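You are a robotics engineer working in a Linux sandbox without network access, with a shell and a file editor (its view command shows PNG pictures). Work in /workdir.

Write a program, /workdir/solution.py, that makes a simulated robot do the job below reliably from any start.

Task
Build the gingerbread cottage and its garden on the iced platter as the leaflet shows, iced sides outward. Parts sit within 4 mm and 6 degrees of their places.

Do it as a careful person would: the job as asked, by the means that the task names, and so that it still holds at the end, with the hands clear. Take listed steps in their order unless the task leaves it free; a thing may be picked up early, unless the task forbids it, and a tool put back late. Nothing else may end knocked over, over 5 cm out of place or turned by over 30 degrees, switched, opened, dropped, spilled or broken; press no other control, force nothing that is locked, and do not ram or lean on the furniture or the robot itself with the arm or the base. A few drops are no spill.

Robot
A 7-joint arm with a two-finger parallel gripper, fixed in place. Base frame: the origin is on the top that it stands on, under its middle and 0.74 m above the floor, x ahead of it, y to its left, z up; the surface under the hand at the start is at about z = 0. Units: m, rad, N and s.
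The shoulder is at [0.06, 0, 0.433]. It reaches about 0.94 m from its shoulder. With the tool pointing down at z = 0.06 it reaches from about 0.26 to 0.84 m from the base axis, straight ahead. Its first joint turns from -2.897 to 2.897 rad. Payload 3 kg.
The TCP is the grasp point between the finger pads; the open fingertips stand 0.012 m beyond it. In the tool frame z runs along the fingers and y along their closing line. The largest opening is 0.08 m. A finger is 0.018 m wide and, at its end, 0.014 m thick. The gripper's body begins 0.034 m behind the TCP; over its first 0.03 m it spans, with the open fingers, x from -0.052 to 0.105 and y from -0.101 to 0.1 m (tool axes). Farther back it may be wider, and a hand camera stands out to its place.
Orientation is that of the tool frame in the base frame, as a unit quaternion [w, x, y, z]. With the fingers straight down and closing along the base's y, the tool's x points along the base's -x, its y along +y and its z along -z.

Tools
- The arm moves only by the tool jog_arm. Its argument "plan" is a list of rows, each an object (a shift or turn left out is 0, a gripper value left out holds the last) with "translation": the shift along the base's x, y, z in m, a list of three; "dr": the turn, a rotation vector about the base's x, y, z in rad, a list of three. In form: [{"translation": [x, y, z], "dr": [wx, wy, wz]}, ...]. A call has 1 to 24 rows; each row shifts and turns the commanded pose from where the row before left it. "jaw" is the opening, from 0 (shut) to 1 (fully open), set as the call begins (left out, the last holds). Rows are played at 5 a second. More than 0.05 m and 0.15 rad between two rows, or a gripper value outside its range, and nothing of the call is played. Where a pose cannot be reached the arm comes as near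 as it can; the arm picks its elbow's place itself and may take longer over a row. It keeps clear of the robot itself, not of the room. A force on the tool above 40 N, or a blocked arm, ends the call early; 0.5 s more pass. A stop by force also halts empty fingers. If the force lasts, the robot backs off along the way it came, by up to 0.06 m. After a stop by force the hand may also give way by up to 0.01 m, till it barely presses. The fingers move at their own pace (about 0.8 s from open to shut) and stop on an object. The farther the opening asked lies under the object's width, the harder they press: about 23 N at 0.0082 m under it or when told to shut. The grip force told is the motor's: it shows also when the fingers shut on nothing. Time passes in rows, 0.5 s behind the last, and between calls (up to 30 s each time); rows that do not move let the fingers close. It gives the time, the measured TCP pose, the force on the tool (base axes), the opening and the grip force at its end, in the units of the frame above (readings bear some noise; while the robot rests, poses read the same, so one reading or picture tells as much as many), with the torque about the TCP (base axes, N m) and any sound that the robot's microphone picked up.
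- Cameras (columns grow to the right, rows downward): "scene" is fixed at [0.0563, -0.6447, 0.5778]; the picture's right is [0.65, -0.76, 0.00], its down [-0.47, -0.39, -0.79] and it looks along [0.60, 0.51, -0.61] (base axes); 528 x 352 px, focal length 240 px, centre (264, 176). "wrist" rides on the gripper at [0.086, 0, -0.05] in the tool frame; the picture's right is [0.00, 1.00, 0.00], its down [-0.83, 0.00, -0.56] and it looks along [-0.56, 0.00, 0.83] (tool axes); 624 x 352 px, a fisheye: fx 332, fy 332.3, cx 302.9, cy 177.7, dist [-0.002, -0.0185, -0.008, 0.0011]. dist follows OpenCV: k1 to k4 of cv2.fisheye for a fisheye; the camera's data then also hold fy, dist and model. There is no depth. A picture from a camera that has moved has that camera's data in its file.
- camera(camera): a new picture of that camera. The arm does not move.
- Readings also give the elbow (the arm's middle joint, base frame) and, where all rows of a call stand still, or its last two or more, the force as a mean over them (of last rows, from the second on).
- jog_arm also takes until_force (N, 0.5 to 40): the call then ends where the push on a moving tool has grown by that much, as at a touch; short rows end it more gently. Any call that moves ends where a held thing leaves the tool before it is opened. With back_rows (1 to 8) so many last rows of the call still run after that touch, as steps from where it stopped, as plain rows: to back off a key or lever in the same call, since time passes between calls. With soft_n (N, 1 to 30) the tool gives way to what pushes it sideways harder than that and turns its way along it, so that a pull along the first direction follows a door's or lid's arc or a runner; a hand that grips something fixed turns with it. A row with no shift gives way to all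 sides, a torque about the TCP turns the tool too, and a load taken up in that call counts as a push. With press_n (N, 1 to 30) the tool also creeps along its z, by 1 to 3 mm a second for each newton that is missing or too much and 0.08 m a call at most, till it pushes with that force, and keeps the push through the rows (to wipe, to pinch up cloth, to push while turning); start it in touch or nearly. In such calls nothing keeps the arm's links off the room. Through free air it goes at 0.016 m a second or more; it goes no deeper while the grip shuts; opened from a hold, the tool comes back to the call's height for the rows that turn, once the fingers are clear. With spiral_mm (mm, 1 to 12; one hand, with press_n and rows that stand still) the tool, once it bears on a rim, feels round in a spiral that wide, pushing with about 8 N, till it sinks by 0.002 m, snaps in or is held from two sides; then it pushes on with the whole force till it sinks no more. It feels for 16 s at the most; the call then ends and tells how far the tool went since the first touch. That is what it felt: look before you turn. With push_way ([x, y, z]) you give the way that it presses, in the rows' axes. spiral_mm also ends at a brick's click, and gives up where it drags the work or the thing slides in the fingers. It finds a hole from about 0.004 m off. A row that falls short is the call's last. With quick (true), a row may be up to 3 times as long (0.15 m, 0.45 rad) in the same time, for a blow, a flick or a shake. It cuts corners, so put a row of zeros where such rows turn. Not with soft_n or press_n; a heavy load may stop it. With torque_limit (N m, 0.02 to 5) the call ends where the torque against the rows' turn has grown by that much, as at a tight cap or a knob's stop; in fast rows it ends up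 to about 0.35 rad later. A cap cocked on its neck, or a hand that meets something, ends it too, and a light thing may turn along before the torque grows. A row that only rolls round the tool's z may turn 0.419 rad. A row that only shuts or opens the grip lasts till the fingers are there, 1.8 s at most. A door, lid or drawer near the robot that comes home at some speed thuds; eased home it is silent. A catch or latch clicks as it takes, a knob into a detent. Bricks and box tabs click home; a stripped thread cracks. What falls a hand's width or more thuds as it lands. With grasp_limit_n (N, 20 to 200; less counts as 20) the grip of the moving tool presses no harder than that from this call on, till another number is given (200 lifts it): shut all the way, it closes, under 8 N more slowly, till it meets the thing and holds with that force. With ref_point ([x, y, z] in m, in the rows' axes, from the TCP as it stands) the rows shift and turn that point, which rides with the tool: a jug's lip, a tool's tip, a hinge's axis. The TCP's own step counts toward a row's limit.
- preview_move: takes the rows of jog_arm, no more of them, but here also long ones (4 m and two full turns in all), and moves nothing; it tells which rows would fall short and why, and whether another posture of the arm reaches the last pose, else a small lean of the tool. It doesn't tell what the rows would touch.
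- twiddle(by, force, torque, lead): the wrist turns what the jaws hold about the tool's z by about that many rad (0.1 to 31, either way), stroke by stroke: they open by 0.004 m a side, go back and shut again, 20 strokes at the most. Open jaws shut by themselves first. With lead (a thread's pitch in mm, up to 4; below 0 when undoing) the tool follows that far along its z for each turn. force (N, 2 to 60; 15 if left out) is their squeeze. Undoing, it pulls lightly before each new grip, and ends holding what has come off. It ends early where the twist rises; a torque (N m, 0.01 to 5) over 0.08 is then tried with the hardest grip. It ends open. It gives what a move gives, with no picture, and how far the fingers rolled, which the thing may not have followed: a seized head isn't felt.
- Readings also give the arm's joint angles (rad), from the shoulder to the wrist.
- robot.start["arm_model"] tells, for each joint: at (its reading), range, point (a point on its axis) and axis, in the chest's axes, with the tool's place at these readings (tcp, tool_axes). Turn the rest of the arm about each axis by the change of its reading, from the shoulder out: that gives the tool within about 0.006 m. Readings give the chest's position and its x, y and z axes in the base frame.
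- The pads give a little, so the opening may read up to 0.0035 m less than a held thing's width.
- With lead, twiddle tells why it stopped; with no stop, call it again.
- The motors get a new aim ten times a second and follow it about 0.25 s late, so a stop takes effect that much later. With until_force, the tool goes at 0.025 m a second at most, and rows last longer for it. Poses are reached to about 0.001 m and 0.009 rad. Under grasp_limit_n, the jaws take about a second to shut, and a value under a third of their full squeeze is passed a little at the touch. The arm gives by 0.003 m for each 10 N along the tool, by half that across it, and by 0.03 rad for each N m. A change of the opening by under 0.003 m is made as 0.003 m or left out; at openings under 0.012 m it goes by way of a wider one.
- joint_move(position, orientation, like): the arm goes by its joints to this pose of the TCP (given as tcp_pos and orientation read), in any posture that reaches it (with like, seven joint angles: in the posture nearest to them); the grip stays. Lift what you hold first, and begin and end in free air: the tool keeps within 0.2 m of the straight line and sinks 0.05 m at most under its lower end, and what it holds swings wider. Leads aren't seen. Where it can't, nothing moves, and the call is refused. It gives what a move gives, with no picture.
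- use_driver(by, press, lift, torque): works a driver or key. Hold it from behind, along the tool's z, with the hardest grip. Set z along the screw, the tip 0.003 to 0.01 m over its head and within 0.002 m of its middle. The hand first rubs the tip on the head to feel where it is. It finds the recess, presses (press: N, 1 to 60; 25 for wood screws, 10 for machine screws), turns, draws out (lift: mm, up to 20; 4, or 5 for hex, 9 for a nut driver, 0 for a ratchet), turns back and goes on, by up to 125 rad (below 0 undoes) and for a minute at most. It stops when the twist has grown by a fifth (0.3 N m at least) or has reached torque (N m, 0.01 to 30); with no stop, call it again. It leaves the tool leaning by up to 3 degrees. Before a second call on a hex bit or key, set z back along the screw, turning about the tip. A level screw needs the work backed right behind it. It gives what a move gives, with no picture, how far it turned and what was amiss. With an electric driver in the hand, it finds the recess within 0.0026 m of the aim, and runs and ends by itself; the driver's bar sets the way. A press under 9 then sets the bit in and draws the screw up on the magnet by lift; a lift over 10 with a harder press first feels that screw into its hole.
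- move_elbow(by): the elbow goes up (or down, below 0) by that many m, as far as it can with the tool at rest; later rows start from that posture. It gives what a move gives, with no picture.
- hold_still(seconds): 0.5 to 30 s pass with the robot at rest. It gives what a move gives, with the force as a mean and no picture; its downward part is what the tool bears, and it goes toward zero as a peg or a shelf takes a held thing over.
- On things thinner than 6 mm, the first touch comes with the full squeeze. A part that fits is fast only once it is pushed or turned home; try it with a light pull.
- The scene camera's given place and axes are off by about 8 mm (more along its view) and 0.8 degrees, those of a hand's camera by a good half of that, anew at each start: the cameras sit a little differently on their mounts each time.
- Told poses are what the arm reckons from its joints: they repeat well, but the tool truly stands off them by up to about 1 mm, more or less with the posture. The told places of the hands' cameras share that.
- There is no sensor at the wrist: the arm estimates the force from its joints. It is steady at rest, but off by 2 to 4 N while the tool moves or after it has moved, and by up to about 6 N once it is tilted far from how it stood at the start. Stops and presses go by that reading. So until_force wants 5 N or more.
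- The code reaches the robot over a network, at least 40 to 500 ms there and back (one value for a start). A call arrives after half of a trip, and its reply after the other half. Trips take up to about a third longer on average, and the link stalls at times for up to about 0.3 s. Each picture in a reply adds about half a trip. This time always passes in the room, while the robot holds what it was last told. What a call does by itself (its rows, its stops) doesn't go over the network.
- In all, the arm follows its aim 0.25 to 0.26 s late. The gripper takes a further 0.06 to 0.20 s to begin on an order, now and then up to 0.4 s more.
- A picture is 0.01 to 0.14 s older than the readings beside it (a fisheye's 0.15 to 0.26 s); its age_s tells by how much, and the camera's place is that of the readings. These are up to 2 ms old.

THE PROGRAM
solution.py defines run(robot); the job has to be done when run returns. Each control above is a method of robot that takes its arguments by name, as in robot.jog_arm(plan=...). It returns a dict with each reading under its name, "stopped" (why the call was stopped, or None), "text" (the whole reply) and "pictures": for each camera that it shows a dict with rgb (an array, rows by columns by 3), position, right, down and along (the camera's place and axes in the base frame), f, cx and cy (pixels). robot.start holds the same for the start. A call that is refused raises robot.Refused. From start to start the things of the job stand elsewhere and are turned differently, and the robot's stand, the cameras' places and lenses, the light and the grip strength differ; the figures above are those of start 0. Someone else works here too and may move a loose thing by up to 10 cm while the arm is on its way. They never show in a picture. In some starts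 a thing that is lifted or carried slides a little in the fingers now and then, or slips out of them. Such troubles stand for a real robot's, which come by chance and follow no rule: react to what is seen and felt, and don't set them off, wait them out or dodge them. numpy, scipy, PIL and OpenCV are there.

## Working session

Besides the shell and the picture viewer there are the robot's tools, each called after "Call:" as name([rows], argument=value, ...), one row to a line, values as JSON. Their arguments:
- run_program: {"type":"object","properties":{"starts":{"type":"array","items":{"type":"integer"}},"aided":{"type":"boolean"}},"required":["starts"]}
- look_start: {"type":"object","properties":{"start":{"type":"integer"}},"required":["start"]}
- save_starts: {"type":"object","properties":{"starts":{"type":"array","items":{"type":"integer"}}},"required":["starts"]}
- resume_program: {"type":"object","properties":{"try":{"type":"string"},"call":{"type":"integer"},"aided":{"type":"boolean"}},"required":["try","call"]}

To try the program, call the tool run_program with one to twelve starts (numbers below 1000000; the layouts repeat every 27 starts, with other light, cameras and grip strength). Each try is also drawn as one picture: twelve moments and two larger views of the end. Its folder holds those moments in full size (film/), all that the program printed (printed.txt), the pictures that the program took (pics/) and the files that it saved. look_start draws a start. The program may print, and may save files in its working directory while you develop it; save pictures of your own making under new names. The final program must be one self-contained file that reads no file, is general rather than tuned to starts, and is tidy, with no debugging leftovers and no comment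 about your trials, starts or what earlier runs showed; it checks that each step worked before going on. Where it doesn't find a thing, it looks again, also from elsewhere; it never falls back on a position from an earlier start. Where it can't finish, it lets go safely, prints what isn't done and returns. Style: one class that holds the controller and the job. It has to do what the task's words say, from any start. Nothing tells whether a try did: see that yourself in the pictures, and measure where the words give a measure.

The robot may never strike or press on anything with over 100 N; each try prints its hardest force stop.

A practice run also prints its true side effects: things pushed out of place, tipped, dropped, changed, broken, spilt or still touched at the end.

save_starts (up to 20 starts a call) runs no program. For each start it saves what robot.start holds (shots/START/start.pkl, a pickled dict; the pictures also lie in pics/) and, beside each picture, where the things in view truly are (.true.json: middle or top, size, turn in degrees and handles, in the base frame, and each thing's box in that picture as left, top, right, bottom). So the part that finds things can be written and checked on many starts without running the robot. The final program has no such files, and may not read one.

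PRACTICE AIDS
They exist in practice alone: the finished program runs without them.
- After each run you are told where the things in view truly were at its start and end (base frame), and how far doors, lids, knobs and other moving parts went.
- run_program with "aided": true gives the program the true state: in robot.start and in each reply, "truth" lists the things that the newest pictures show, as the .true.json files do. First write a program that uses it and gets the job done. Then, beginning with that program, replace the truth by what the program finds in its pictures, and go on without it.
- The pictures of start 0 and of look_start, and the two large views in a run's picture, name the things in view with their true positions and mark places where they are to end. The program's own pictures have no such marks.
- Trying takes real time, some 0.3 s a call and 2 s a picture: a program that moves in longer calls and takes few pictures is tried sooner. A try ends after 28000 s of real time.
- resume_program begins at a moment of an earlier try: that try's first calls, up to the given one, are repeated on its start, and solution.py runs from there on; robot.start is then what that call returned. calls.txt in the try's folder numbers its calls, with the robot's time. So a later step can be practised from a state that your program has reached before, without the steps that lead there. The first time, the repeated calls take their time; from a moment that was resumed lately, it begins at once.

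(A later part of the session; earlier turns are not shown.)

```bash
cd /workdir; cat src/c_search.py; sed -n 1,260p src/d_class.py
```

```text
# ---------------------------------------------------------------- searching

def spot_platter(view):
    """The platter's rough pose from the pattern of its icing beads, and how well that fits."""
    cell, count, half = 4.0, 150, 42
    white = np.float32(view.rgb.min(-1)) + 2
    white = ramp(cv2.GaussianBlur(white, (0, 0), 1) / cv2.GaussianBlur(white, (0, 0), 10), 1.2, 2).astype(np.float32)
    steps = np.arange(-count, count + 1) * cell
    xs, ys = np.meshgrid(steps + view.pose[0, 3], steps + view.pose[1, 3], indexing="ij")
    pixels = project(view, np.stack([xs, ys, np.full_like(xs, 29)], -1))
    top_view = cv2.GaussianBlur((read(white, pixels) * in_picture(view, pixels)).astype(np.float32), (0, 0), 1)
    best = (0, None)
    for yaw in range(0, 360, 2):
        pattern = np.zeros((2 * half + 1, 2 * half + 1), np.float32)
        np.add.at(pattern, tuple((np.round(carry_points(frame(yaw=yaw), BEADS)[:, :2] / cell).astype(int) + half).T), 1)
        pattern = cv2.GaussianBlur(pattern, (0, 0), 1.2)
        score = cv2.matchTemplate(top_view, pattern, cv2.TM_CCOEFF_NORMED)
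        score *= cv2.matchTemplate(top_view, pattern, cv2.TM_CCORR) > 0.1 * pattern.sum()
        i, j = np.unravel_index(score.argmax(), score.shape)
        if score[i, j] > best[0]:
            best = (score[i, j], frame(xs[i + half, j + half], ys[i + half, j + half], 0, yaw))
    return best


def board_colour_in(view, platter_pose):
    beside = [(x, y, BOARD_TOP) for x in range(-80, 81, 10) for y in (-160, 160)] + [(115, y, BOARD_TOP) for y in range(-130, 131, 10)]
    pixels = project(view, carry_points(platter_pose, beside))
    return np.array([np.median(read(view.rgb[..., k], pixels[in_picture(view, pixels)])) for k in range(3)])


def colour_masks(view):
    """Which pixels may show a part of each colour."""
    red = np.log(view.tone[..., 0] / view.tone[..., 1])
    dough = view.like[DOUGH] > 0.3
    dough |= ndimage.binary_closing(dough, np.ones((9, 9))) & (view.like[BOARD] > 0.5)
    white = (view.like[PALE] > 0.4) & (view.tone[..., 2] > 0.6) & (red < 0.27)
    masks = {DOUGH: dough, ICING: white, YELLOW: view.like[YELLOW] > 0.3, PINK: view.like[PINK] > 0.3}
    return {colour: cv2.dilate(cv2.morphologyEx(mask.astype(np.uint8), cv2.MORPH_CLOSE, np.ones((5, 5))), np.ones((2, 2)))
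            for colour, mask in masks.items()}


def carve(views, known, leaflet, corner, size, cell=3.0):
    """For each colour, the cells of a box that look so from all sides and are not explained by known bodies."""
    counts = np.ceil(np.array(size) / cell).astype(int)
    points = carry_points(np.float32(corner), np.indices(counts, np.float32).reshape(3, -1).T * cell)
    colours = (DOUGH, ICING, YELLOW, PINK)
    misses, fresh = np.zeros((2, len(colours), len(points)), np.int8)
    for view in views:
        depth, owner, shown = render(view, known + [hand_in(view)])
        backed = (owner >= 0) & (render(view, [leaflet])[0] > depth)
        depth = ndimage.minimum_filter(depth, 3)
        masks = colour_masks(view)
        explained = [ndimage.binary_dilation(np.isin(shown, (colour, GREEN)) | ~backed, iterations=2) for colour in colours]
        for alive in np.array_split(np.flatnonzero((misses < 2).any(0)), 16):
            pixels = project(view, points[alive])
            alive, (us, vs) = alive[in_picture(view, pixels)], np.round(pixels[in_picture(view, pixels)]).astype(int).T
            seen = norm(points[alive] - view.pose[:3, 3], axis=1) < depth[vs // 2, us // 2] + 2
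            for k, colour in enumerate(colours):
                misses[k, alive] += seen & (masks[colour][vs, us] == 0)
                fresh[k, alive] += seen & (masks[colour][vs, us] > 0) & ~explained[k][vs // 2, us // 2]
    full = np.float32((misses == 0) & (fresh >= 2)) + np.float32((misses == 1) & (fresh >= 4)) / 2
    grids = [np.pad(grid.reshape(counts)[1:-2, 1:-2, 1:-2], (1, 2)) for grid in full]
    return Record(corner=corner, cell=cell, grids=dict(zip(colours, grids)))


@lru_cache(maxsize=None)
def probes(name):
    """Points in a part's middle plane: inside it, with their colours, and just outside its outline."""
    body = KINDS[name].shape
    step = 2 if len(body.solids) < 3 and KINDS[name].colour != DOUGH else 3
    points = np.array([(0, y, z) for y in np.arange(-78, 79, step) for z in np.arange(-9, 129, step)], float)
    depths = np.array([depth_inside([s], points) for s in body.solids])
    inside, outside = np.flatnonzero(depths.max(0) > 1.5), np.flatnonzero((depths.max(0) < -2.5) & (depths.max(0) > -7))
    outside = outside[points[outside, 2] > 10] if KINDS[name].rack else outside
    inside, outside = (np.random.default_rng(0).permutation(some)[:110] for some in (inside, outside))
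    return points[inside], np.array([s.colour for s in body.solids])[depths.argmax(0)[inside]], points[outside]


def seek(name, hull, upright, rng, tried=()):
    """The pose in which a part fills the carved cells best, other than the tried ones: a random search that narrows down."""
    inside, colours, outside = probes(name)
    main, centre = KINDS[name].colour, KINDS[name].shape.centre
    grids = {colour: ndimage.uniform_filter(hull.grids[colour], 2, origin=-1) for colour in np.unique(colours)}
    cells = np.argwhere(hull.grids[main] == 1) * hull.cell
    if not len(cells):
        return 0, None

    def filled(colour, points):
        index = (points / hull.cell).astype(int)
        return grids[colour][tuple(np.clip(index[..., k], 0, grids[colour].shape[k] - 1) for k in range(3))].mean(1)

    def rate(turns, places):
        at = lambda points: np.einsum("nij,pj->npi", turns, points - centre, optimize=True) + places[:, None]
        score = np.mean([filled(c, at(inside[colours == c])) for c in grids], axis=0) - filled(main, at(outside))
        for pose in (inv(hull.corner) @ pose for pose in tried):
            alike = (abs(turns[:, :, 0] @ pose[:3, 0]) > 0.95) & (turns[:, :, 2] @ pose[:3, 2] > 0.95)
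            score[alike & (norm(places - carry_points(pose, centre), axis=1) < 20)] = -1
        return score

    count, free = 20000, not upright
    angles = np.c_[rng.uniform(0, 360, count), rng.choice([0, 90, -90, 45, -45], count) + rng.normal(0, 15, count),
                   rng.choice([0, 0, 0, 45, -45, 90, -90, 180], count)]
    turns = Rotation.from_euler("ZYX", angles * (1, free, free), degrees=True)
    places = cells[rng.integers(len(cells), size=count)] - turns.apply(rng.choice(inside[colours == main], count) - centre)
    in_rack = upright and KINDS[name].rack is not None
    if in_rack:
        places[:, 2] = centre[2] + BOARD_TOP
    for spread in np.geomspace(6, 0.7, 12):
        scores = np.concatenate([rate(turns[i:i + 2000].as_matrix(), places[i:i + 2000]) for i in range(0, len(places), 2000)])
        order = np.argsort(-scores)
        distinct = order[np.sort(np.unique(np.round(places[order] / (4 * spread)), axis=0, return_index=True)[1])]
        parents = np.repeat(distinct[:50], 40)
        noise = rng.normal(0, spread, (len(parents), 6)) * [1, 1, not in_rack, free, free, 1]
        noise[::40] = 0
        turns = Rotation.from_rotvec(noise[:, 3:] / KINDS[name].shape.radius) * turns[parents]
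        places = places[parents] + noise[:, :3]
    pose = frame(*places[0])
    pose[:3, :3] = turns[0].as_matrix()
    return scores.max(), hull.corner @ pose @ frame(*-centre)


def erase(hull, body, margin):
    for grid in hull.grids.values():
        cells = np.argwhere(grid > 0)
        near = depth_inside(body.shape.solids, carry_points(inv(body.pose) @ hull.corner, cells * hull.cell)) > -margin
        grid[tuple(cells[near].T)] = 0


def iced_side(part, views, bodies):
    """+1 or -1: which face of a part shows the thin white lines."""
    inside = np.array(list(product([0], np.arange(-55, 56, 2.0), np.arange(14, 112, 2.0))))
    inside = inside[depth_inside(part.shape.solids, inside) > 3.5]
    samples = {1: [], -1: []}
    for view, side in product(views, samples):
        sight = carry_points(part.pose, inside + [4.5 * side, 0, 0]) - view.pose[:3, 3]
        pixels = project(view, view.pose[:3, 3] + sight)
        clear = cast(view.pose[:3, 3], unit(sight), bodies + [hand_in(view)])[0] > norm(sight, axis=1)
        clear &= in_picture(view, pixels) & (unit(sight) @ part.pose[:3, 0] * side < -0.2)
        blue = view.tone[..., 2]
        samples[side] += list(read(blue / cv2.morphologyEx(blue, cv2.MORPH_OPEN, np.ones((7, 7))), pixels[clear]) > 2.2)
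    white = {side: (np.sum(found) + 0.03 * 100) / (len(found) + 100) for side, found in samples.items()}
    return 1 if white[1] >= white[-1] else -1


# ---------------------------------------------------------------- the controller and the job

class Dropped(Exception):
    """The held part has left the fingers."""


class Stuck(Exception):
    """A move or a grip did not work out; the step may be tried again."""


FIXED = np.zeros(6)
LOOSE = np.array([4, 4, 4, 0.07, 0.07, 0.07])
TRIES = 18  # actions that one step of the leaflet may take
COMFORT = 520.0  # distance from the shoulder's axis at which the hand turns most freely


def slack_of(part, upright):
    return LOOSE * (1, 1, 0.02 if upright and KINDS[part.name].rack else 1, not upright, not upright, 1)


class CottageBuilder:
    def __init__(self, robot):
        self.robot = robot
        self.rng = np.random.default_rng(0)
        self.mount = np.eye(4)  # the hand camera's true pose in its told frame
        self.offset = np.zeros(3)  # from the tool's told place to where the camera's told place puts it
        self.arm_error = np.eye(4)  # takes the told pose of the tool to its true one, hereabouts
        self.platter = self.leaflet = self.held = self.board_colour = None
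        self.furniture, self.racks, self.parts = [], [], []
        start, model = robot.start, robot.start["arm_model"]
        chest = frame(*np.array(start["chest position"]) * 1000)
        chest[:3, :3] = np.array(start["chest axes"]).T
        self.home_joints, self.limits = np.array(model["at"]), np.array(model["range"])
        self.pivots = carry_points(chest, np.array(model["point"]) * 1000)
        self.axes = unit(np.array(model["axis"]) @ chest[:3, :3].T)
        self.crosses = np.array([np.cross(np.eye(3), axis) for axis in self.axes])
        self.home_tool = frame(*np.array(model["tcp"]) * 1000)
        self.home_tool[:3, :3] = np.array(model["tool_axes"]).T
        self.home_tool = chest @ self.home_tool
        self.note(start)
        self.camera_to_tool = inv(make_view(start["pictures"]["wrist"], self.mount).told) @ self.told

    # ------------------------------------------------------------ the arm's geometry

    def forward(self, joints):
        """The tool's pose, and a point on and the direction of each joint's axis."""
        angles = (joints - self.home_joints)[:, None, None]
        turns = np.eye(3) + np.sin(angles) * self.crosses + (1 - np.cos(angles)) * self.crosses @ self.crosses
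        link, points, axes = np.eye(4), np.empty((7, 3)), np.empty((7, 3))
        for i in range(7):
            points[i], axes[i] = link[:3, :3] @ self.pivots[i] + link[:3, 3], link[:3, :3] @ self.axes[i]
            link[:3, :3] = link[:3, :3] @ turns[i]
            link[:3, 3] = points[i] - link[:3, :3] @ self.pivots[i]
        return link @ self.home_tool, points, axes

    def inverse(self, pose, joints):
        """Joint angles near the given ones for a pose, and how far they keep from their limits (rad)."""
        low, high = self.limits.T
        for count in range(60):
            tool, points, axes = self.forward(joints)
            error = np.r_[(pose[:3, 3] - tool[:3, 3]) / 1000, 0.3 * cv2.Rodrigues(pose[:3, :3] @ tool[:3, :3].T)[0].ravel()]
            jacobian = np.r_[np.cross(axes, tool[:3, 3] - points).T / 1000, 0.3 * axes.T]
            pseudo = jacobian.T @ inv(jacobian @ jacobian.T + 1e-4 * np.eye(6))
            ease = -0.6 * ((2 * joints - low - high) / (high - low)) ** 7 - 0.1 * joints * (np.arange(7) == 2)
            step = pseudo @ error + (ease - pseudo @ jacobian @ ease) * (count < 50)
            if abs(step).max() < 1e-3:
                break
            joints = np.clip(joints + step * min(1, 0.4 / abs(step).max()), low, high)
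        elbow_bend = joints[3] - 0.47
        return joints, min((joints - low).min(), (high - joints).min(), elbow_bend) if norm(error) < 1e-3 else -1

    def posture(self, pose):
        heading = np.arctan2(pose[1, 3], pose[0, 3] - self.pivots[0, 0])
        return max((self.inverse(pose, np.array([heading, 0.3, 0, 2, 0, 0.8, roll])) for roll in (-2.6, -0.8, 1)),
                   key=lambda found: found[1])

    def reachable(self, pose, spare=0.08):
        joints, margin = self.posture(pose)
        return margin > spare and self.arm_room(joints) > 5

    # ------------------------------------------------------------ keeping clear

    def scenery(self, without=None):
        return self.furniture + self.racks + [p for p in self.parts if p.found and p is not self.held and p is not without]

    def obstacles(self, without=None):
        return self.scenery(without) + ([self.leaflet] if self.leaflet else [])

    def room(self, tool, enough, opening=None, without=None):
        """How far the hand at that pose, with what it holds, is from everything else (up to enough)."""
        movers = [Record(shape=fingers(round(min(80, opening or self.opening))), pose=tool), Record(shape=PALM, pose=tool)]
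        if self.held:
            movers.append(Record(shape=self.held.shape, pose=tool @ self.held.in_hand))
        return clearance(movers, self.obstacles(without), enough)

    def arm_room(self, joints):
        points = self.forward(joints)[1]
        links = [Record(shape=ARM_LINK, pose=frame(*(points[5] + (points[3] - points[5]) * k))) for k in (0, 0.25, 0.5)]
        return clearance(links, self.obstacles(), 20)

    def route(self, start, goal, spin=0.0):
        """Poses from start to goal, turning by about spin, and no higher than it takes to clear everything."""
        swing = Rotation.from_rotvec(turn_between(start, goal))
        yaw = 2 * np.arctan2(*swing.as_quat()[2:])
        yaw += 2 * np.pi * np.round((spin - yaw) / (2 * np.pi))
        lean = (Rotation.from_rotvec(-yaw * UP) * swing).as_rotvec()
        count = int(max(1, np.ceil(max(norm(goal[:2, 3] - start[:2, 3]) / 15, abs(yaw) / 0.12, norm(lean) / 0.1))))
        margin = 9 if self.held else 12
        poses = []
        for share in np.linspace(0, 1, count + 1):
            pose = twist(np.r_[0, 0, 0, share * yaw * UP]) @ twist(np.r_[0, 0, 0, share * lean]) @ start
            pose[:3, 3] = np.r_[(start + share * (goal - start))[:2, 3], min(start[2, 3], goal[2, 3])]
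            while (room := self.room(pose, margin)) < margin:
                pose[2, 3] += max(3, margin - room)
            poses.append(pose)
        heights = ndimage.maximum_filter1d([pose[2, 3] for pose in poses], 3)
        heights[0], heights[-1] = max(heights[0], start[2, 3]), max(heights[-1], goal[2, 3])
        heights = np.minimum(np.maximum.accumulate(heights), np.maximum.accumulate(heights[::-1])[::-1])
        for pose, height in zip(poses, heights):
            pose[2, 3] = height
        return poses + [goal]

    # ------------------------------------------------------------ moving

    def note(self, reply):
        self.aim = self.told = frame(*np.array(reply["tcp_pos"]) * 1000 + self.offset)
        self.told[:3, :3] = Rotation.from_quat(np.roll(reply["orientation"], -1)).as_matrix()
        self.joints, self.opening, self.squeeze = np.array(reply["joint angles"]), reply["opening"] * 1000, reply["gripper_force"]

    @property
    def tool(self):
        return self.arm_error @ self.told

    def grips(self, hold):
        return max(0.45 * hold.width, hold.width - 8) < self.opening < hold.width + 3.5 and self.squeeze > 0.8

    def act(self, control, **arguments):
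        """Runs a control of the robot; tells whether it ran to its end."""
        try:
            reply = control(**arguments)
        except self.robot.Refused as refusal:
            raise Stuck(str(refusal)) from refusal
        self.note(reply)
        if self.held and (not self.grips(self.held.grip) or "left the tool" in (reply["stopped"] or "")):
            self.held.pose, self.held.found, self.held = self.tool @ self.held.in_hand, False, None
            raise Dropped("it slipped from the fingers")
        return not reply["stopped"]

    def follow(self, poses, step=40, **options):
        """Takes the tool through the poses at up to step mm a row; tells whether nothing stopped it."""
        rows, aim = [], self.aim
        for pose in poses:
            pose = inv(self.arm_error) @ pose
            move = motion(aim, pose)
            if abs(move).max() > 1e-6:
                count = int(np.ceil(max(norm(move[:3]) / step, norm(move[3:]) / min(0.14, step / 100))))
                rows += [{"translation": list(move[:3] / count / 1000), "dr": list(move[3:] / count)}] * count
            aim = pose
        rows += [{}] * (1 if rows else 3)
        if not all(self.act(self.robot.jog_arm, plan=rows[i:i + 24], **options) for i in range(0, len(rows), 24)):
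            return False
        distance, angle = gap(self.told, aim)
        if distance < 1.5 and angle < 0.8:  # the joints' own play is not worth chasing in full
            self.aim = twist(0.6 * motion(self.told, aim), self.told[:3, 3]) @ self.told
        return True

    def set_jaws(self, opening):
        if abs(min(opening, 80) - self.opening) > 3:
            self.follow([], jaw=min(1.0, opening / 80))

    def slide_to(self, goal, spin=0.0):
        self.follow(self.route(self.tool, goal, spin), 20 if self.held else 40)
        distance, angle = gap(self.tool, goal)
        return distance < 5 and angle < 3

    def perch(self, pose, joints, height):
        """A pose well above the given one that the same posture reaches, and its joint angles."""
        pose = shifted(pose, UP * max(0, height - pose[2, 3]))
        outward = pose[:2, 3] - self.pivots[0, :2]
        for radius in np.linspace(max(norm(outward), 330), COMFORT, 12):
            pose[:2, 3] = self.pivots[0, :2] + unit(outward) * radius
            found, margin = self.inverse(pose, joints)
            if margin > 0.06:
                break
        return pose, found

    def hop(self, joints, splits=3):
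        """Goes to these joint angles, in shorter moves where a long one is refused."""
        pose = self.forward(joints)[0]
        try:
            self.act(self.robot.joint_move, position=list(pose[:3, 3] / 1000), like=list(joints),
                     orientation=list(np.roll(Rotation.from_matrix(pose[:3, :3]).as_quat(), 1)))
        except Stuck:
            if not splits:
                raise
            self.hop((self.joints + joints) / 2, splits - 1)
            self.hop(joints, splits - 1)

    def swing_to(self, goal, joints):
        """Goes up, changes the arm's posture by its joints and comes down at the goal."""
        for count, height in product((2, 3, 5), range(230, 520, 55)):
            (start, first), (_, last) = self.perch(self.tool, self.joints, height), self.perch(goal, joints, height)
            stops = [self.perch(self.forward(angles)[0], angles, height)[1] for angles in np.linspace(first, last, count)[1:-1]] + [last]
            if all(self.room(self.forward(angles)[0], 35) >= 35
                   for leg in zip([first] + stops, stops) for angles in np.linspace(*leg, 13)):
                if gap(self.tool, start)[0] > 5:
                    self.slide_to(start)
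                for stop in stops:
                    self.hop(stop)
                break
        return self.slide_to(goal)

    def joints_for(self, goal):
        """Joint angles for a pose: near the present ones, unless another posture has much more to spare."""
        (joints, margin), (near, near_margin) = self.posture(goal), self.inverse(goal, self.joints)
        return near if near_margin > min(0.25, margin - 0.05) else joints

    def travel(self, goal):
        """Takes the hand to a pose in free air."""
        joints = self.joints_for(goal)
        change = joints - self.joints
        if (self.held or abs(change).max() < 0.8) and self.slide_to(goal, change[0] + change[2] - change[6]):
            return
        if not self.swing_to(goal, joints):
            raise Stuck("the hand did not get to where it should")

    # ------------------------------------------------------------ looking

    def look(self):
        view = make_view(self.robot.camera(camera="wrist")["pictures"]["wrist"], self.mount)
        view.fingers, view.hand, view.to_tool = fingers(round(self.opening)), self.told, inv(view.pose) @ self.told
        return view if self.board_colour is None else classify(view, self.board_colour)

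    def look_from(self, eye, target):
        """A picture of target from eye, or from as near to it as the arm gets."""
        outward = eye[:2] - self.pivots[0, :2]
        for pull in np.linspace(0, 1, 9):
            at = eye + np.r_[unit(outward) * (COMFORT - norm(outward)), 60] * pull
            along, options = unit(target - at), []
            for heading in np.radians([0, 90, 180, 270]):
                right = unit(np.cross(self.platter.pose[:3, :2] @ [np.cos(heading), np.sin(heading)], along))
                camera = frame(*at)
                camera[:3, :3] = np.array([right, np.cross(along, right), along]).T
                tool = camera @ self.camera_to_tool
                if tool[2, 2] < -0.72 and self.room(tool, 25) >= 25 and self.reachable(tool, 0.2):
                    options.append(tool)
            if options:
                with suppress(Stuck):
                    self.travel(min(options, key=lambda tool: norm(self.joints_for(tool) - self.joints)))
                break
        return self.look()

    def on_platter(self, *point):
        return carry_points(self.platter.pose, point)

    def find_platter(self):
        """Looks down from several places till the platter's beads show."""
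        self.follow([shifted(self.tool, UP * max(0, 400 - self.tool[2, 3]))], jaw=0.3)
```

```bash
cd /workdir; sed -n 260,730p src/d_class.py
```

```text
        self.follow([shifted(self.tool, UP * max(0, 400 - self.tool[2, 3]))], jaw=0.3)
        for radius, heading in product((500, 380, 620), (10, 45, -25, 80, -60)):
            self.travel(frame(yaw=heading) @ frame(radius, 0, 420, pitch=205))
            view = self.look()
            score, pose = spot_platter(view)
            if score > 0.35:
                colour = board_colour_in(view, pose)
                found = Record(shape=platter(), pose=pose)
                fit([classify(view, colour)], [(found, [8, 8, 8, 0.01, 0.01, 0.03])], [], (8, 5, 3, 2), (0, 0))
                if found.share > 0.4 and found.matched > 150:
                    self.platter, self.board_colour = found, colour
                    return
        raise Stuck("the iced platter was not found")

    def calibrate(self):
        """Finds how the camera sits on the hand, and the platter's exact pose, from views all round it."""
        rough = self.platter.pose
        rough = frame(*rough[:2, 3], 0, np.degrees(np.arctan2(rough[1, 0], rough[0, 0])))
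        self.furniture = [self.platter, Record(shape=shape([box((-120, 200), (-390, 390), (0, BOARD_TOP), BOARD, 8)]), pose=rough),
                          Record(shape=shape([box((-600, 210), (-600, 600), (-40, 0), OTHER, 50)]), pose=rough)]
        self.leaflet = Record(shape=LEAFLET_ROOM, pose=rough)
        beads, sightings, views = BEADS[::7], [], []
        for heading, lean, distance in ((0, 15, 270), (-90, 40, 220), (90, 40, 220), (180, 15, 220), (180, 45, 230)):
            camera = rough @ frame(10, 0, PLATTER_TOP, heading) @ frame(pitch=-lean) @ frame(z=distance, yaw=90, roll=180)
            if not self.reachable(camera @ self.camera_to_tool):
                continue
            self.travel(camera @ self.camera_to_tool)
            view, seen = self.look(), Record(shape=self.platter.shape, pose=rough)
            fit([view], [(seen, [8, 8, 8, 0.02, 0.02, 0.02])], [], (20, 14, 10, 6, 4, 3, 2, 2), (0, 0))
            if seen.share > 0.55:
                views.append(view)
                sightings.append(carry_points(inv(view.told) @ seen.pose, beads))
        if len(views) < 3:
            raise Stuck("the platter was not seen well enough")

        def misfit(x):
            where = carry_points(rough @ twist(x[6:]), beads)
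            return np.concatenate([(carry_points(view.told @ twist(x[:6]), seen) - where).ravel() / 2.5
                                   for view, seen in zip(views, sightings)]
                                  + [x / [5, 5, 5, 0.01, 0.01, 0.01, 50, 50, 0.5, 0.002, 0.002, 1]])

        x = least_squares(misfit, np.zeros(12), x_scale=np.repeat([1, 0.005, 1, 0.005], 3)).x
        self.mount = twist(x[:6])
        for body in self.furniture:
            body.pose = rough @ twist(x[6:])
        rows = np.concatenate([np.c_[view.hand[:3, :3], np.eye(3)] for view in views] + [0.3 * np.eye(6)[3:]])
        apart = np.concatenate([(view.told - view.hand)[:3, 3] for view in views] + [np.zeros(3)])
        self.offset = np.linalg.lstsq(rows, apart, rcond=None)[0][3:]
        self.aim = self.told = shifted(self.told, self.offset)
        for view in views:
            view.pose = view.told @ self.mount
            view.to_tool = inv(view.pose) @ shifted(view.hand, self.offset)
        self.board_colour = board_colour_in(views[0], self.platter.pose)
        return [classify(view, self.board_colour) for view in views]

    def views_round(self, x, y, turn=0):
        """Pictures of a spot (in the platter's frame) from above and from four sides."""
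        target = self.on_platter(x, y, 30)
        eyes = [frame(x, y, 0, turn) @ [dx, dy, z, 1] for dx, dy, z in
                ((-150, -60, 310), (-40, 130, 300), (0, 0, 340), (50, -130, 300), (160, 50, 280))]
        return [self.look_from(self.on_platter(*eye[:3]), target) for eye in eyes]

    def best_match(self, candidates, views, upright):
        """Fits (part, pose) candidates to the views; gives the part that matches best its pose, and returns it."""
        fits = []
        for part, part.pose in candidates:
            rack = [Record(shape=KINDS[part.name].rack, pose=part.pose)] if upright and KINDS[part.name].rack else []
            fit(views, [(part, slack_of(part, upright))], self.scenery(part) + rack, (8, 6, 4, 3, 2), (0, 0))
            fits.append((part.matched * part.share, part, part.share, part.pose))
        _, part, part.share, part.pose = max(fits, key=lambda found: found[0])
        return part

    def recognise(self, views, upright):
        """Gives the parts that are not yet found the poses in which the views show them."""
        corner, size = (frame(-125, -395), (330, 790, 145)) if upright else (frame(-230, -500), (460, 1000, 180))
        hull = carve(views, self.scenery(), self.leaflet, self.platter.pose @ corner, size)
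        for body in self.scenery()[len(self.furniture):]:
            erase(hull, body, 3)
        tried, guesses, fresh = {name: [] for name in KINDS}, {}, []
        while kinds := {part.name: part for part in self.parts if not part.found and len(tried[part.name]) < 7}:
            guesses = {name: guesses.get(name) or seek(name, hull, upright, self.rng, tried[name]) for name in kinds}
            name = max(kinds, key=lambda n: (guesses[n][0] - 0.2) * KINDS[n].shape.radius ** 0.5)
            best, pose = guesses.pop(name)
            if best < 0.25:
                break
            poses = [pose]
            while len(poses) < (2 if upright else 6) and (
                    rival := seek(name, hull, upright, self.rng, tried[name] + poses))[0] > 0.7 * best:
                poses.append(rival[1])
            alike = [part for part in kinds.values() if KINDS[part.name].rack is KINDS[name].rack and upright] or [kinds[name]]
            part = self.best_match(product(alike, poses), views, upright)
            part.found = part.share > 0.33 and part.matched > 60
            if part.found:
                fresh.append(part)
                erase(hull, part, 9)
                guesses = {name: (score, pose) for name, (score, pose) in guesses.items() if pose is not None
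                           and norm(carry_points(pose, KINDS[name].shape.centre) - centre_of(part)) > 70}
            else:
                tried[name] += poses + [pose]
        return self.confirm(fresh, views, upright)

    def confirm(self, fresh, views, upright):
        """Adjusts the views and freshly found parts to each other; keeps those that then match, each the right way round."""
        racks = {part: Record(shape=KINDS[part.name].rack, pose=part.pose) for part in fresh if upright and KINDS[part.name].rack}
        known = [self.platter] + [part for part in self.parts if part.found and part not in fresh]
        fit(views, [(body, FIXED) for body in known] + [(part, slack_of(part, upright)) for part in fresh],
            self.furniture[1:] + self.racks + list(racks.values()), drift=(1.0, 0.003))
        for part in fresh:
            part.found, part.views = part.share > 0.42, []
            if part.found and part in racks:
                racks[part].pose = part.pose
                self.racks.append(racks[part])
        fresh = [part for part in fresh if part.found]
        for first, second in combinations(fresh, 2):
            if {first.name, second.name} in LOOK_ALIKES:
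                self.tell_apart(first, second, views)
        for part in fresh:
            if part.name == "candy stick":
                part.pose = rolled_upright(part)
            if not KINDS[part.name].two_faced and iced_side(part, views, self.scenery()) < 0:
                part.pose = part.pose @ frame(yaw=180)
            if part.home is None:
                part.home = part.pose
        return fresh

    def tell_apart(self, first, second, views):
        """Lets two parts of like outline change places if the board shows through them so."""
        vote = 0
        for view in views:
            shown = []
            for _ in range(2):
                shown.append(render(view, self.scenery() + [hand_in(view)])[2] == BOARD)
                first.pose, second.pose = second.pose, first.pose
            covered = view.like[BOARD][::2, ::2] - 0.5
            vote += covered[shown[0]].sum() - covered[shown[1]].sum()
        if vote > 0:
            first.pose, second.pose = second.pose, first.pose

    def survey(self, views):
        """Finds every part of the kit on the board."""
        self.parts = [Record(name=name, shape=sort.shape, pose=None, found=False, place=None, home=None, views=[])
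                      for name, sort in KINDS.items() for _ in range(sort.count)]
        for turn in (0, 90):
            views = views + self.views_round(40, 280, turn) + self.views_round(40, -280, turn)
            for upright in (True, True, False)[:3 if turn else 2]:
                self.recognise(views, upright)
                if all(part.found for part in self.parts):
                    return

    def review(self, views):
        """Holds all known parts against the views; notes those that have gone or left their places."""
        known = [part for part in self.parts if part.found]
        before = [part.pose for part in known]
        fit(views, [(self.platter, FIXED)] + [(part, LOOSE) for part in known], self.furniture[1:] + self.racks, (8, 5, 3, 2))
        for part, pose in zip(known, before):
            part.found = part.share > 0.35 or part.expected < 100
            if part.expected < 100 or gap(pose, part.pose, part.shape.centre)[0] < 2:
                part.pose = pose
            else:
                part.views = []
        for part in [part for part in known if part.place]:
            if not (part.found and self.sits(part, part.place)) or KINDS[part.name].rack is HOLDER:
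                with suppress(Stuck):
                    self.inspect(part)
            if not (part.found and self.sits(part, part.place)):
                part.place = None

    def find_again(self, part):
        """Searches for a part round where it was last, and then all over the board."""
        self.follow([shifted(self.tool, UP * max(0, 200 - self.tool[2, 3]))], 10)
        self.set_jaws(25)
        last = (0, 0) if part.pose is None else carry_points(inv(self.platter.pose), centre_of(part))[:2]
        views = []
        for (x, y), turn in [(last, 0), (last, 90), ((40, 0), 0), ((40, 280), 0), ((40, -280), 0)]:
            views += self.views_round(x, y, turn)
            self.recognise(views, False)
            self.review(views)
            if part.found:
                return
        raise Stuck(f"the {part.name} was not found")

    def register(self, views, part=None):
        """Learns the arm's error hereabouts from the platter and what stands on it; with part, measures that too."""
        anchors = [self.platter] + [p for p in self.parts if p.place and p is not part]
        others = [body for body in self.scenery(part) if not any(body is anchor for anchor in anchors)]
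        if self.held:
            others.append(Record(shape=self.held.shape, pose=self.told @ self.held.in_hand))
        fit(views, [(body, FIXED) for body in anchors] + ([(part, LOOSE)] if part else []), others,
            (12, 8, 5, 3, 2, 2) if part else (6, 4, 3, 2))
        self.arm_error = views[-1].pose @ inv(views[-1].told @ self.mount)

    def locate(self, part, views):
        """Fits a part's pose to new views and to those taken since it was last touched."""
        before = part.pose
        part.views += views
        self.register(part.views, part)
        if part.share < 0.7:
            leans = [before @ frame(z=7, pitch=pitch, roll=roll) @ frame(z=-7) for pitch, roll in product((-11, 0, 11), repeat=2)]
            self.best_match(product([part], [part.pose] + leans), part.views, False)
            self.register(part.views, part)
        fit(views, [(part, FIXED)], self.scenery(part), ())
        part.found = part.share > 0.37
        if not part.found:
            part.pose, part.place, part.views = before, None, []
            raise Stuck(f"the {part.name} is not where it was")

    def inspect(self, part):
        """Measures a part's pose from above."""
        face, foot = part.pose[:3, 0] * (1 if part.pose[2, 0] > -0.3 else -1), part.pose[:3, 1]
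        eyes = [centre_of(part) + 185 * unit(UP + out * face + along * foot) for out, along in ((0.45, -0.45), (0.45, 0.45), (-0.3, 0))]
        self.locate(part, [self.look_from(eye, centre_of(part)) for eye in eyes])

    def measure(self, part, hold):
        """Measures a part's pose from both sides of where the hand takes it."""
        views = []
        for side in sorted((-55, 55), key=lambda y: gap(self.tool, part.pose @ hold.pose @ frame(y=y))[0]):
            for back, rise in ((55, 0), (55, 30), (80, 40), (60, 80), (100, 80)):
                pose = shifted(part.pose @ hold.pose @ frame(y=side, z=-back), UP * rise)
                if self.room(pose, 12) >= 12 and self.reachable(pose):
                    self.travel(pose)
                    views.append(self.look())
                    break
            else:
                views.append(self.look_from(centre_of(part) + 200 * UP + side * (part.pose @ hold.pose)[:3, 1], centre_of(part)))
        self.locate(part, views)

    # ------------------------------------------------------------ picking and placing

    def can_hold(self, part, pose, hold, opening):
        """Whether the hand, that far open, gets to and away from the part at that pose."""
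        tool = pose @ hold.pose
        return (tool[2, 2] < -0.3 and self.room(tool, 1, opening, part) > -0.5
                and all(self.room(tool @ frame(z=-back), 2, opening, part) > 0.5 for back in (15, 35))
                and self.reachable(tool) and self.reachable(tool @ frame(z=-35), 0.03))

    def holds(self, part, pose):
        return [hold for hold in KINDS[part.name].grips if self.can_hold(part, pose, hold, hold.width + 12)]

    def transfer(self, part, start, holds, goals):
        """The most upright of the grips that takes a part from start to one of the goals, and that goal; or None."""
        options = sorted(product(holds, goals), key=lambda option: (
            not option[0].by_faces, round((option[1].pose @ option[0].pose)[2, 2] + (start @ option[0].pose)[2, 2], 1)))
        return next(((hold, goal) for hold, goal in options if self.can_hold(part, goal.pose, hold, hold.width + 8)), None)

    def goals(self, part, target):
        turn = self.platter.pose[:3, :3]
        return [place(part.name, self.platter.pose @ target.pose @ frame(yaw=yaw), target.depth, turn @ target.way, target.above)
                for yaw in (0, 180)[:1 + KINDS[part.name].two_faced]]

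    def rests(self, part):
        """The ways in which a part can stand in the free racks, or else lie where it was found."""
        if not KINDS[part.name].rack:
            yield place(part.name, part.home, 5)
        taken = [centre_of(p)[:2] for p in self.parts if p.found and p is not part]
        free = [rack for rack in self.racks if rack.shape is KINDS[part.name].rack
                and all(norm(spot - rack.pose[:2, 3]) > 30 for spot in taken)]
        for rack, roll, yaw in product(sorted(free, key=lambda rack: gap(rack.pose, part.pose)[0]), KINDS[part.name].rolls, (0, 180)):
            corners = carry_points(frame(roll=roll), part.shape.corners)
            seat = frame(0, -(corners[:, 1].min() + corners[:, 1].max()) / 2, -corners[:, 2].min(), roll=roll)
            yield place(part.name, rack.pose @ frame(yaw=yaw) @ seat, rack.shape.high[2])

    def beds(self, part):
        """Level spots on the board, the platter or empty racks where a part can lie flat, the nearer ones first."""
        eye = self.on_platter(0, 0, 1e4)
        rays = unit(self.on_platter(*product(range(-190, 205, 3), range(-460, 460, 3), [0])) - eye)
        ground = eye + rays * cast(eye, rays, self.obstacles(part))[0][:, None]
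        flat = frame(pitch=-90 * np.sign(part.pose[2, 0])) @ frame(*-part.shape.cloud.mean(0))
        spots = [self.platter.pose @ frame(*spot) for spot in product(range(-80, 161, 20), range(-330, 331, 30), [0], range(0, 360, 30))]
        compass = [[1, 1, 0, -1, -1, -1, 0, 1], [0, 1, 1, 1, 0, -1, -1, -1]]
        for spot in sorted(spots, key=lambda spot: norm(spot[:3, 3] - centre_of(part)) + self.rng.uniform(0, 150)):
            near = ground[(abs(ground[:, :2] - spot[:2, 3]) < part.shape.radius).all(1)]
            under = near[depth_inside(part.shape.solids, carry_points(inv(spot @ flat), near) * (0, 1, 1)) > -3]
            top = under[:, 2].max()
            if top < 40 and ((under[under[:, 2] > top - 2.5, :2] - spot[:2, 3]) @ compass).max(0).min() > 10:
                yield place(part.name, shifted(spot @ flat, UP * (top + 4 - spot[2, 3])), 3)

    def plan(self, part, goals):
        """A grip and where to take the part with it: to a goal, or else to a rack or a clear spot for a better grip."""
        holds = self.holds(part, part.pose)
        if found := self.transfer(part, part.pose, holds, goals):
            return found
        rests = [rest for rest in self.rests(part) if self.transfer(part, rest.pose, self.holds(part, rest.pose), goals)]
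        if found := self.transfer(part, part.pose, holds, rests):
            return found
        onward = [hold for hold in KINDS[part.name].grips if not hold.by_faces and self.transfer(part, part.pose, [hold], goals + rests)]
        for bed in self.beds(part) if holds and onward else ():
            if any(all(self.can_hold(part, shifted(bed.pose, off), hold, hold.width + 12) for off in product((4, -4), (4, -4), [0]))
                   for hold in onward) and (found := self.transfer(part, part.pose, holds, [bed])):
                return found
        raise Stuck(f"no grip takes the {part.name} to its place")

    def pick(self, part, hold):
        tool = part.pose @ hold.pose
        wide = self.room(tool, 2, hold.width + 18, part) > 1
        self.set_jaws(hold.width + (18 if wide else 12))
        self.travel(tool @ frame(z=-35))
        self.follow([tool], 5, until_force=10)
        if gap(self.tool, tool)[0] < 3:
            self.follow([], jaw=0, grasp_limit_n=20)
        part.views = []
        if not self.grips(hold):
            self.let_go(part, hold)
            raise Stuck(f"the fingers did not close on the {part.name}")
        off = inv(self.tool) @ part.pose @ hold.pose
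        part.in_hand = frame(off[0, 3], 0, off[2, 3], pitch=np.degrees(np.arctan2(off[0, 2], off[2, 2]))) @ inv(hold.pose)
        part.grip, part.place, part.taken_from, self.held = hold, None, part.pose, part
        lift = 6
        while lift < 100 and clearance([Record(shape=part.shape, pose=shifted(part.pose, UP * lift))], self.obstacles(), 5) < 5:
            lift += 2
        self.follow([shifted(self.tool, UP * lift)], 5)

    def let_go(self, part, hold):
        """Opens as far as there is room, so that the fingers do not drag the part, and draws back."""
        self.held = None
        openings = [min(80, hold.width + extra) for extra in ((26, 20, 14, 8) if KINDS[part.name].rack is HOLDER else (8,))]
        self.follow([], jaw=next((wide for wide in openings if self.room(self.tool, 2, wide, part) > 1), openings[-1]) / 80)
        self.follow([self.tool @ frame(z=-35)], 8)

    def put(self, part, goal):
        """Lowers the held part into the goal and lets go of it; tells whether it went home."""
        landing = goal.pose @ frame(*goal.above)
        across = landing[:3, 0]
        first, second = (np.cross(goal.way, across), across)[::1 if part.grip.by_faces else -1]
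        first = landing[:3, 1] if goal.above.any() else first

        def tool(height, nudge=0.0):
            return shifted(landing, goal.way * height + nudge) @ inv(part.in_hand)

        self.travel(tool(goal.depth + 11))
        self.register([self.look()])
        height = goal.depth + 3
        for nudge in [first * k for k in (0, 1.2, -1.2, 2.4, -2.4)] + [second * k for k in (1.2, -1.2)]:
            self.follow([tool(height, nudge)], 5)
            if height < 20 or self.follow([tool(10, nudge)], 3, until_force=10):
                self.follow([tool(0, nudge)], 2, until_force=10)
            height = (self.tool - tool(0))[:3, 3] @ goal.way
            if height < 2.5:
                break
            height += 4
            self.follow([tool(height, nudge)], 2)
        else:
            self.follow([tool(height), tool(goal.depth + 11)], 4)
            return False
        if goal.above.any():
            self.follow([goal.pose @ inv(part.in_hand)], 1, until_force=6)
        part.pose = self.tool @ part.in_hand
        self.let_go(part, part.grip)
        return True

    def put_back(self, part):
        """Sets the held part down in its rack, or where it was taken from if the hand does not get there so."""
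        homes = sorted((part.home, part.home @ frame(yaw=180)), key=lambda pose: gap(pose, part.taken_from)[1])
        home = next((pose for pose in homes if self.can_hold(part, pose, part.grip, part.grip.width + 8)), part.taken_from)
        self.travel(shifted(home, UP * 35) @ inv(part.in_hand))
        self.follow([home @ inv(part.in_hand)], 2, until_force=8)
        part.pose = self.tool @ part.in_hand
        self.let_go(part, part.grip)

    def stand_up(self, part, goal):
        """Rights a lollipop that leans in its gumdrop: the shut fingers rest on its head and lead it over the hole."""
        tall = part.shape.high[2]
        top = carry_points(inv(goal.pose) @ part.pose, UP * tall)[:2]
        end = -0.7 * unit(top)

        def tool(spot, lift, yaw):
            return goal.pose @ frame(*spot, tall - spot @ spot / (2 * tall) + lift + FINGERTIP, yaw, pitch=180)

        self.set_jaws(0)
        yaws = [yaw for yaw in (0, 90, 180, 270) if all(self.room(tool(spot, 0, yaw), 3, 1, part) > 2
                                                        and self.reachable(tool(spot, 0, yaw)) for spot in (top, end))]
        if not yaws:
            raise Stuck(f"the hand does not get above the {part.name}")
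        yaw = min(yaws, key=lambda yaw: norm(self.joints_for(tool(top, 0, yaw)) - self.joints))
        self.travel(tool(top, 14, yaw))
        self.register([self.look()])
        self.follow([tool(top, 3, yaw)], 4)
        self.follow([tool(top, -0.9, yaw)], 1)
        landed = motion(tool(top, 0, yaw), self.tool)[:3] * (1, 1, 0)
        self.follow([shifted(tool(spot, -0.9, yaw), landed) for spot in np.linspace(top, end, 4)[1:]], 1)
        self.follow([shifted(tool(end, 3, yaw), landed)], 0.4)
        self.follow([tool(end, 20, yaw)], 5)
        part.pose, part.views = goal.pose, []

    # ------------------------------------------------------------ the job

    def nearest_goal(self, part, target):
        return min(self.goals(part, target), key=lambda goal: gap(part.pose, goal.pose)[1])

    def sits(self, part, target):
        distance, angle = gap(part.pose, self.nearest_goal(part, target).pose, part.shape.centre)
        upright = KINDS[part.name].rack is not HOLDER or part.pose[2, 2] > np.cos(np.radians(2.2))
        return distance < 3 and angle < 4.5 and upright

    def leans_in(self, part, target):
        """Whether the part is a lollipop in its gumdrop that faces the right way."""
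        off = motion(self.nearest_goal(part, target).pose, part.pose)
        return KINDS[part.name].rack is HOLDER and norm(off[:3]) < 4 and abs(off[5]) < np.radians(3.5)

    def in_the_way(self, part, target):
        """The uppermost other part that bars the way to one of the leaflet's places, if any."""
        goal = self.goals(part, target)[0]
        path = [Record(shape=part.shape, pose=shifted(goal.pose, goal.way * height)) for height in (6, 20, 45)]
        barring = [other for other in self.parts if other is not part and clearance(path, [other], 0) < -2.5]
        return max(barring, key=lambda other: centre_of(other)[2], default=None)

    def move(self, part, goals):
        hold, goal = self.plan(part, goals)
        self.measure(part, hold)
        self.pick(part, hold)
        if not self.put(part, goal):
            raise Stuck(f"the {part.name} does not go home")

    def advance(self, target):
        """Does the next thing that one of the leaflet's steps needs, and looks at what came of it."""
        if self.held:
            self.put_back(self.held)
        for part in self.parts:
            if not part.found:
                self.find_again(part)
                return
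        spot = self.on_platter(*target.pose[:3, 3])
        part = min((p for p in self.parts if p.name == target.name and not p.place),
                   key=lambda p: (norm(p.pose[:3, 3] - spot) > 30, gap(p.pose, p.home)[0] < 10, norm(centre_of(p)[:2])))
        if self.leans_in(part, target):
            self.stand_up(part, self.nearest_goal(part, target))
        elif not self.sits(part, target):
            if other := self.in_the_way(part, target):
                self.move(other, list(self.rests(other)))
                self.inspect(other)
                return
            self.move(part, self.goals(part, target))
        self.inspect(part)
        if self.sits(part, target):
            part.place, part.views = target, []

    def open_steps(self):
        return [target for target in LEAFLET if not any(part.place is target for part in self.parts)]

    def assemble(self):
        """Works through the leaflet's steps, always at the first one that is open, and checks the whole at the end."""
        tries, reason = Counter(), "it does not stay there"
        while steps := self.open_steps():
            tries[steps[0]] += 1
            if tries[steps[0]] > TRIES:
                raise Stuck(f"the {steps[0].name} did not get to its place: {reason}")
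            try:
                self.advance(steps[0])
                if not self.open_steps():
                    self.set_jaws(25)
                    self.review(self.views_round(0, 0))
            except (Dropped, Stuck) as trouble:
                reason = trouble

    def build(self):
        try:
            self.find_platter()
            self.survey(self.calibrate())
            self.assemble()
        except Stuck as trouble:
            print("Stopped:", trouble)
        with suppress(Dropped, Stuck):
            if self.held:
                self.put_back(self.held)
        with suppress(Dropped, Stuck):
            self.follow([shifted(self.tool, UP * max(0, 260 - self.tool[2, 3]))], 10)
        if self.open_steps():
            print("Not in place:", ", ".join(target.name for target in self.open_steps()))
```

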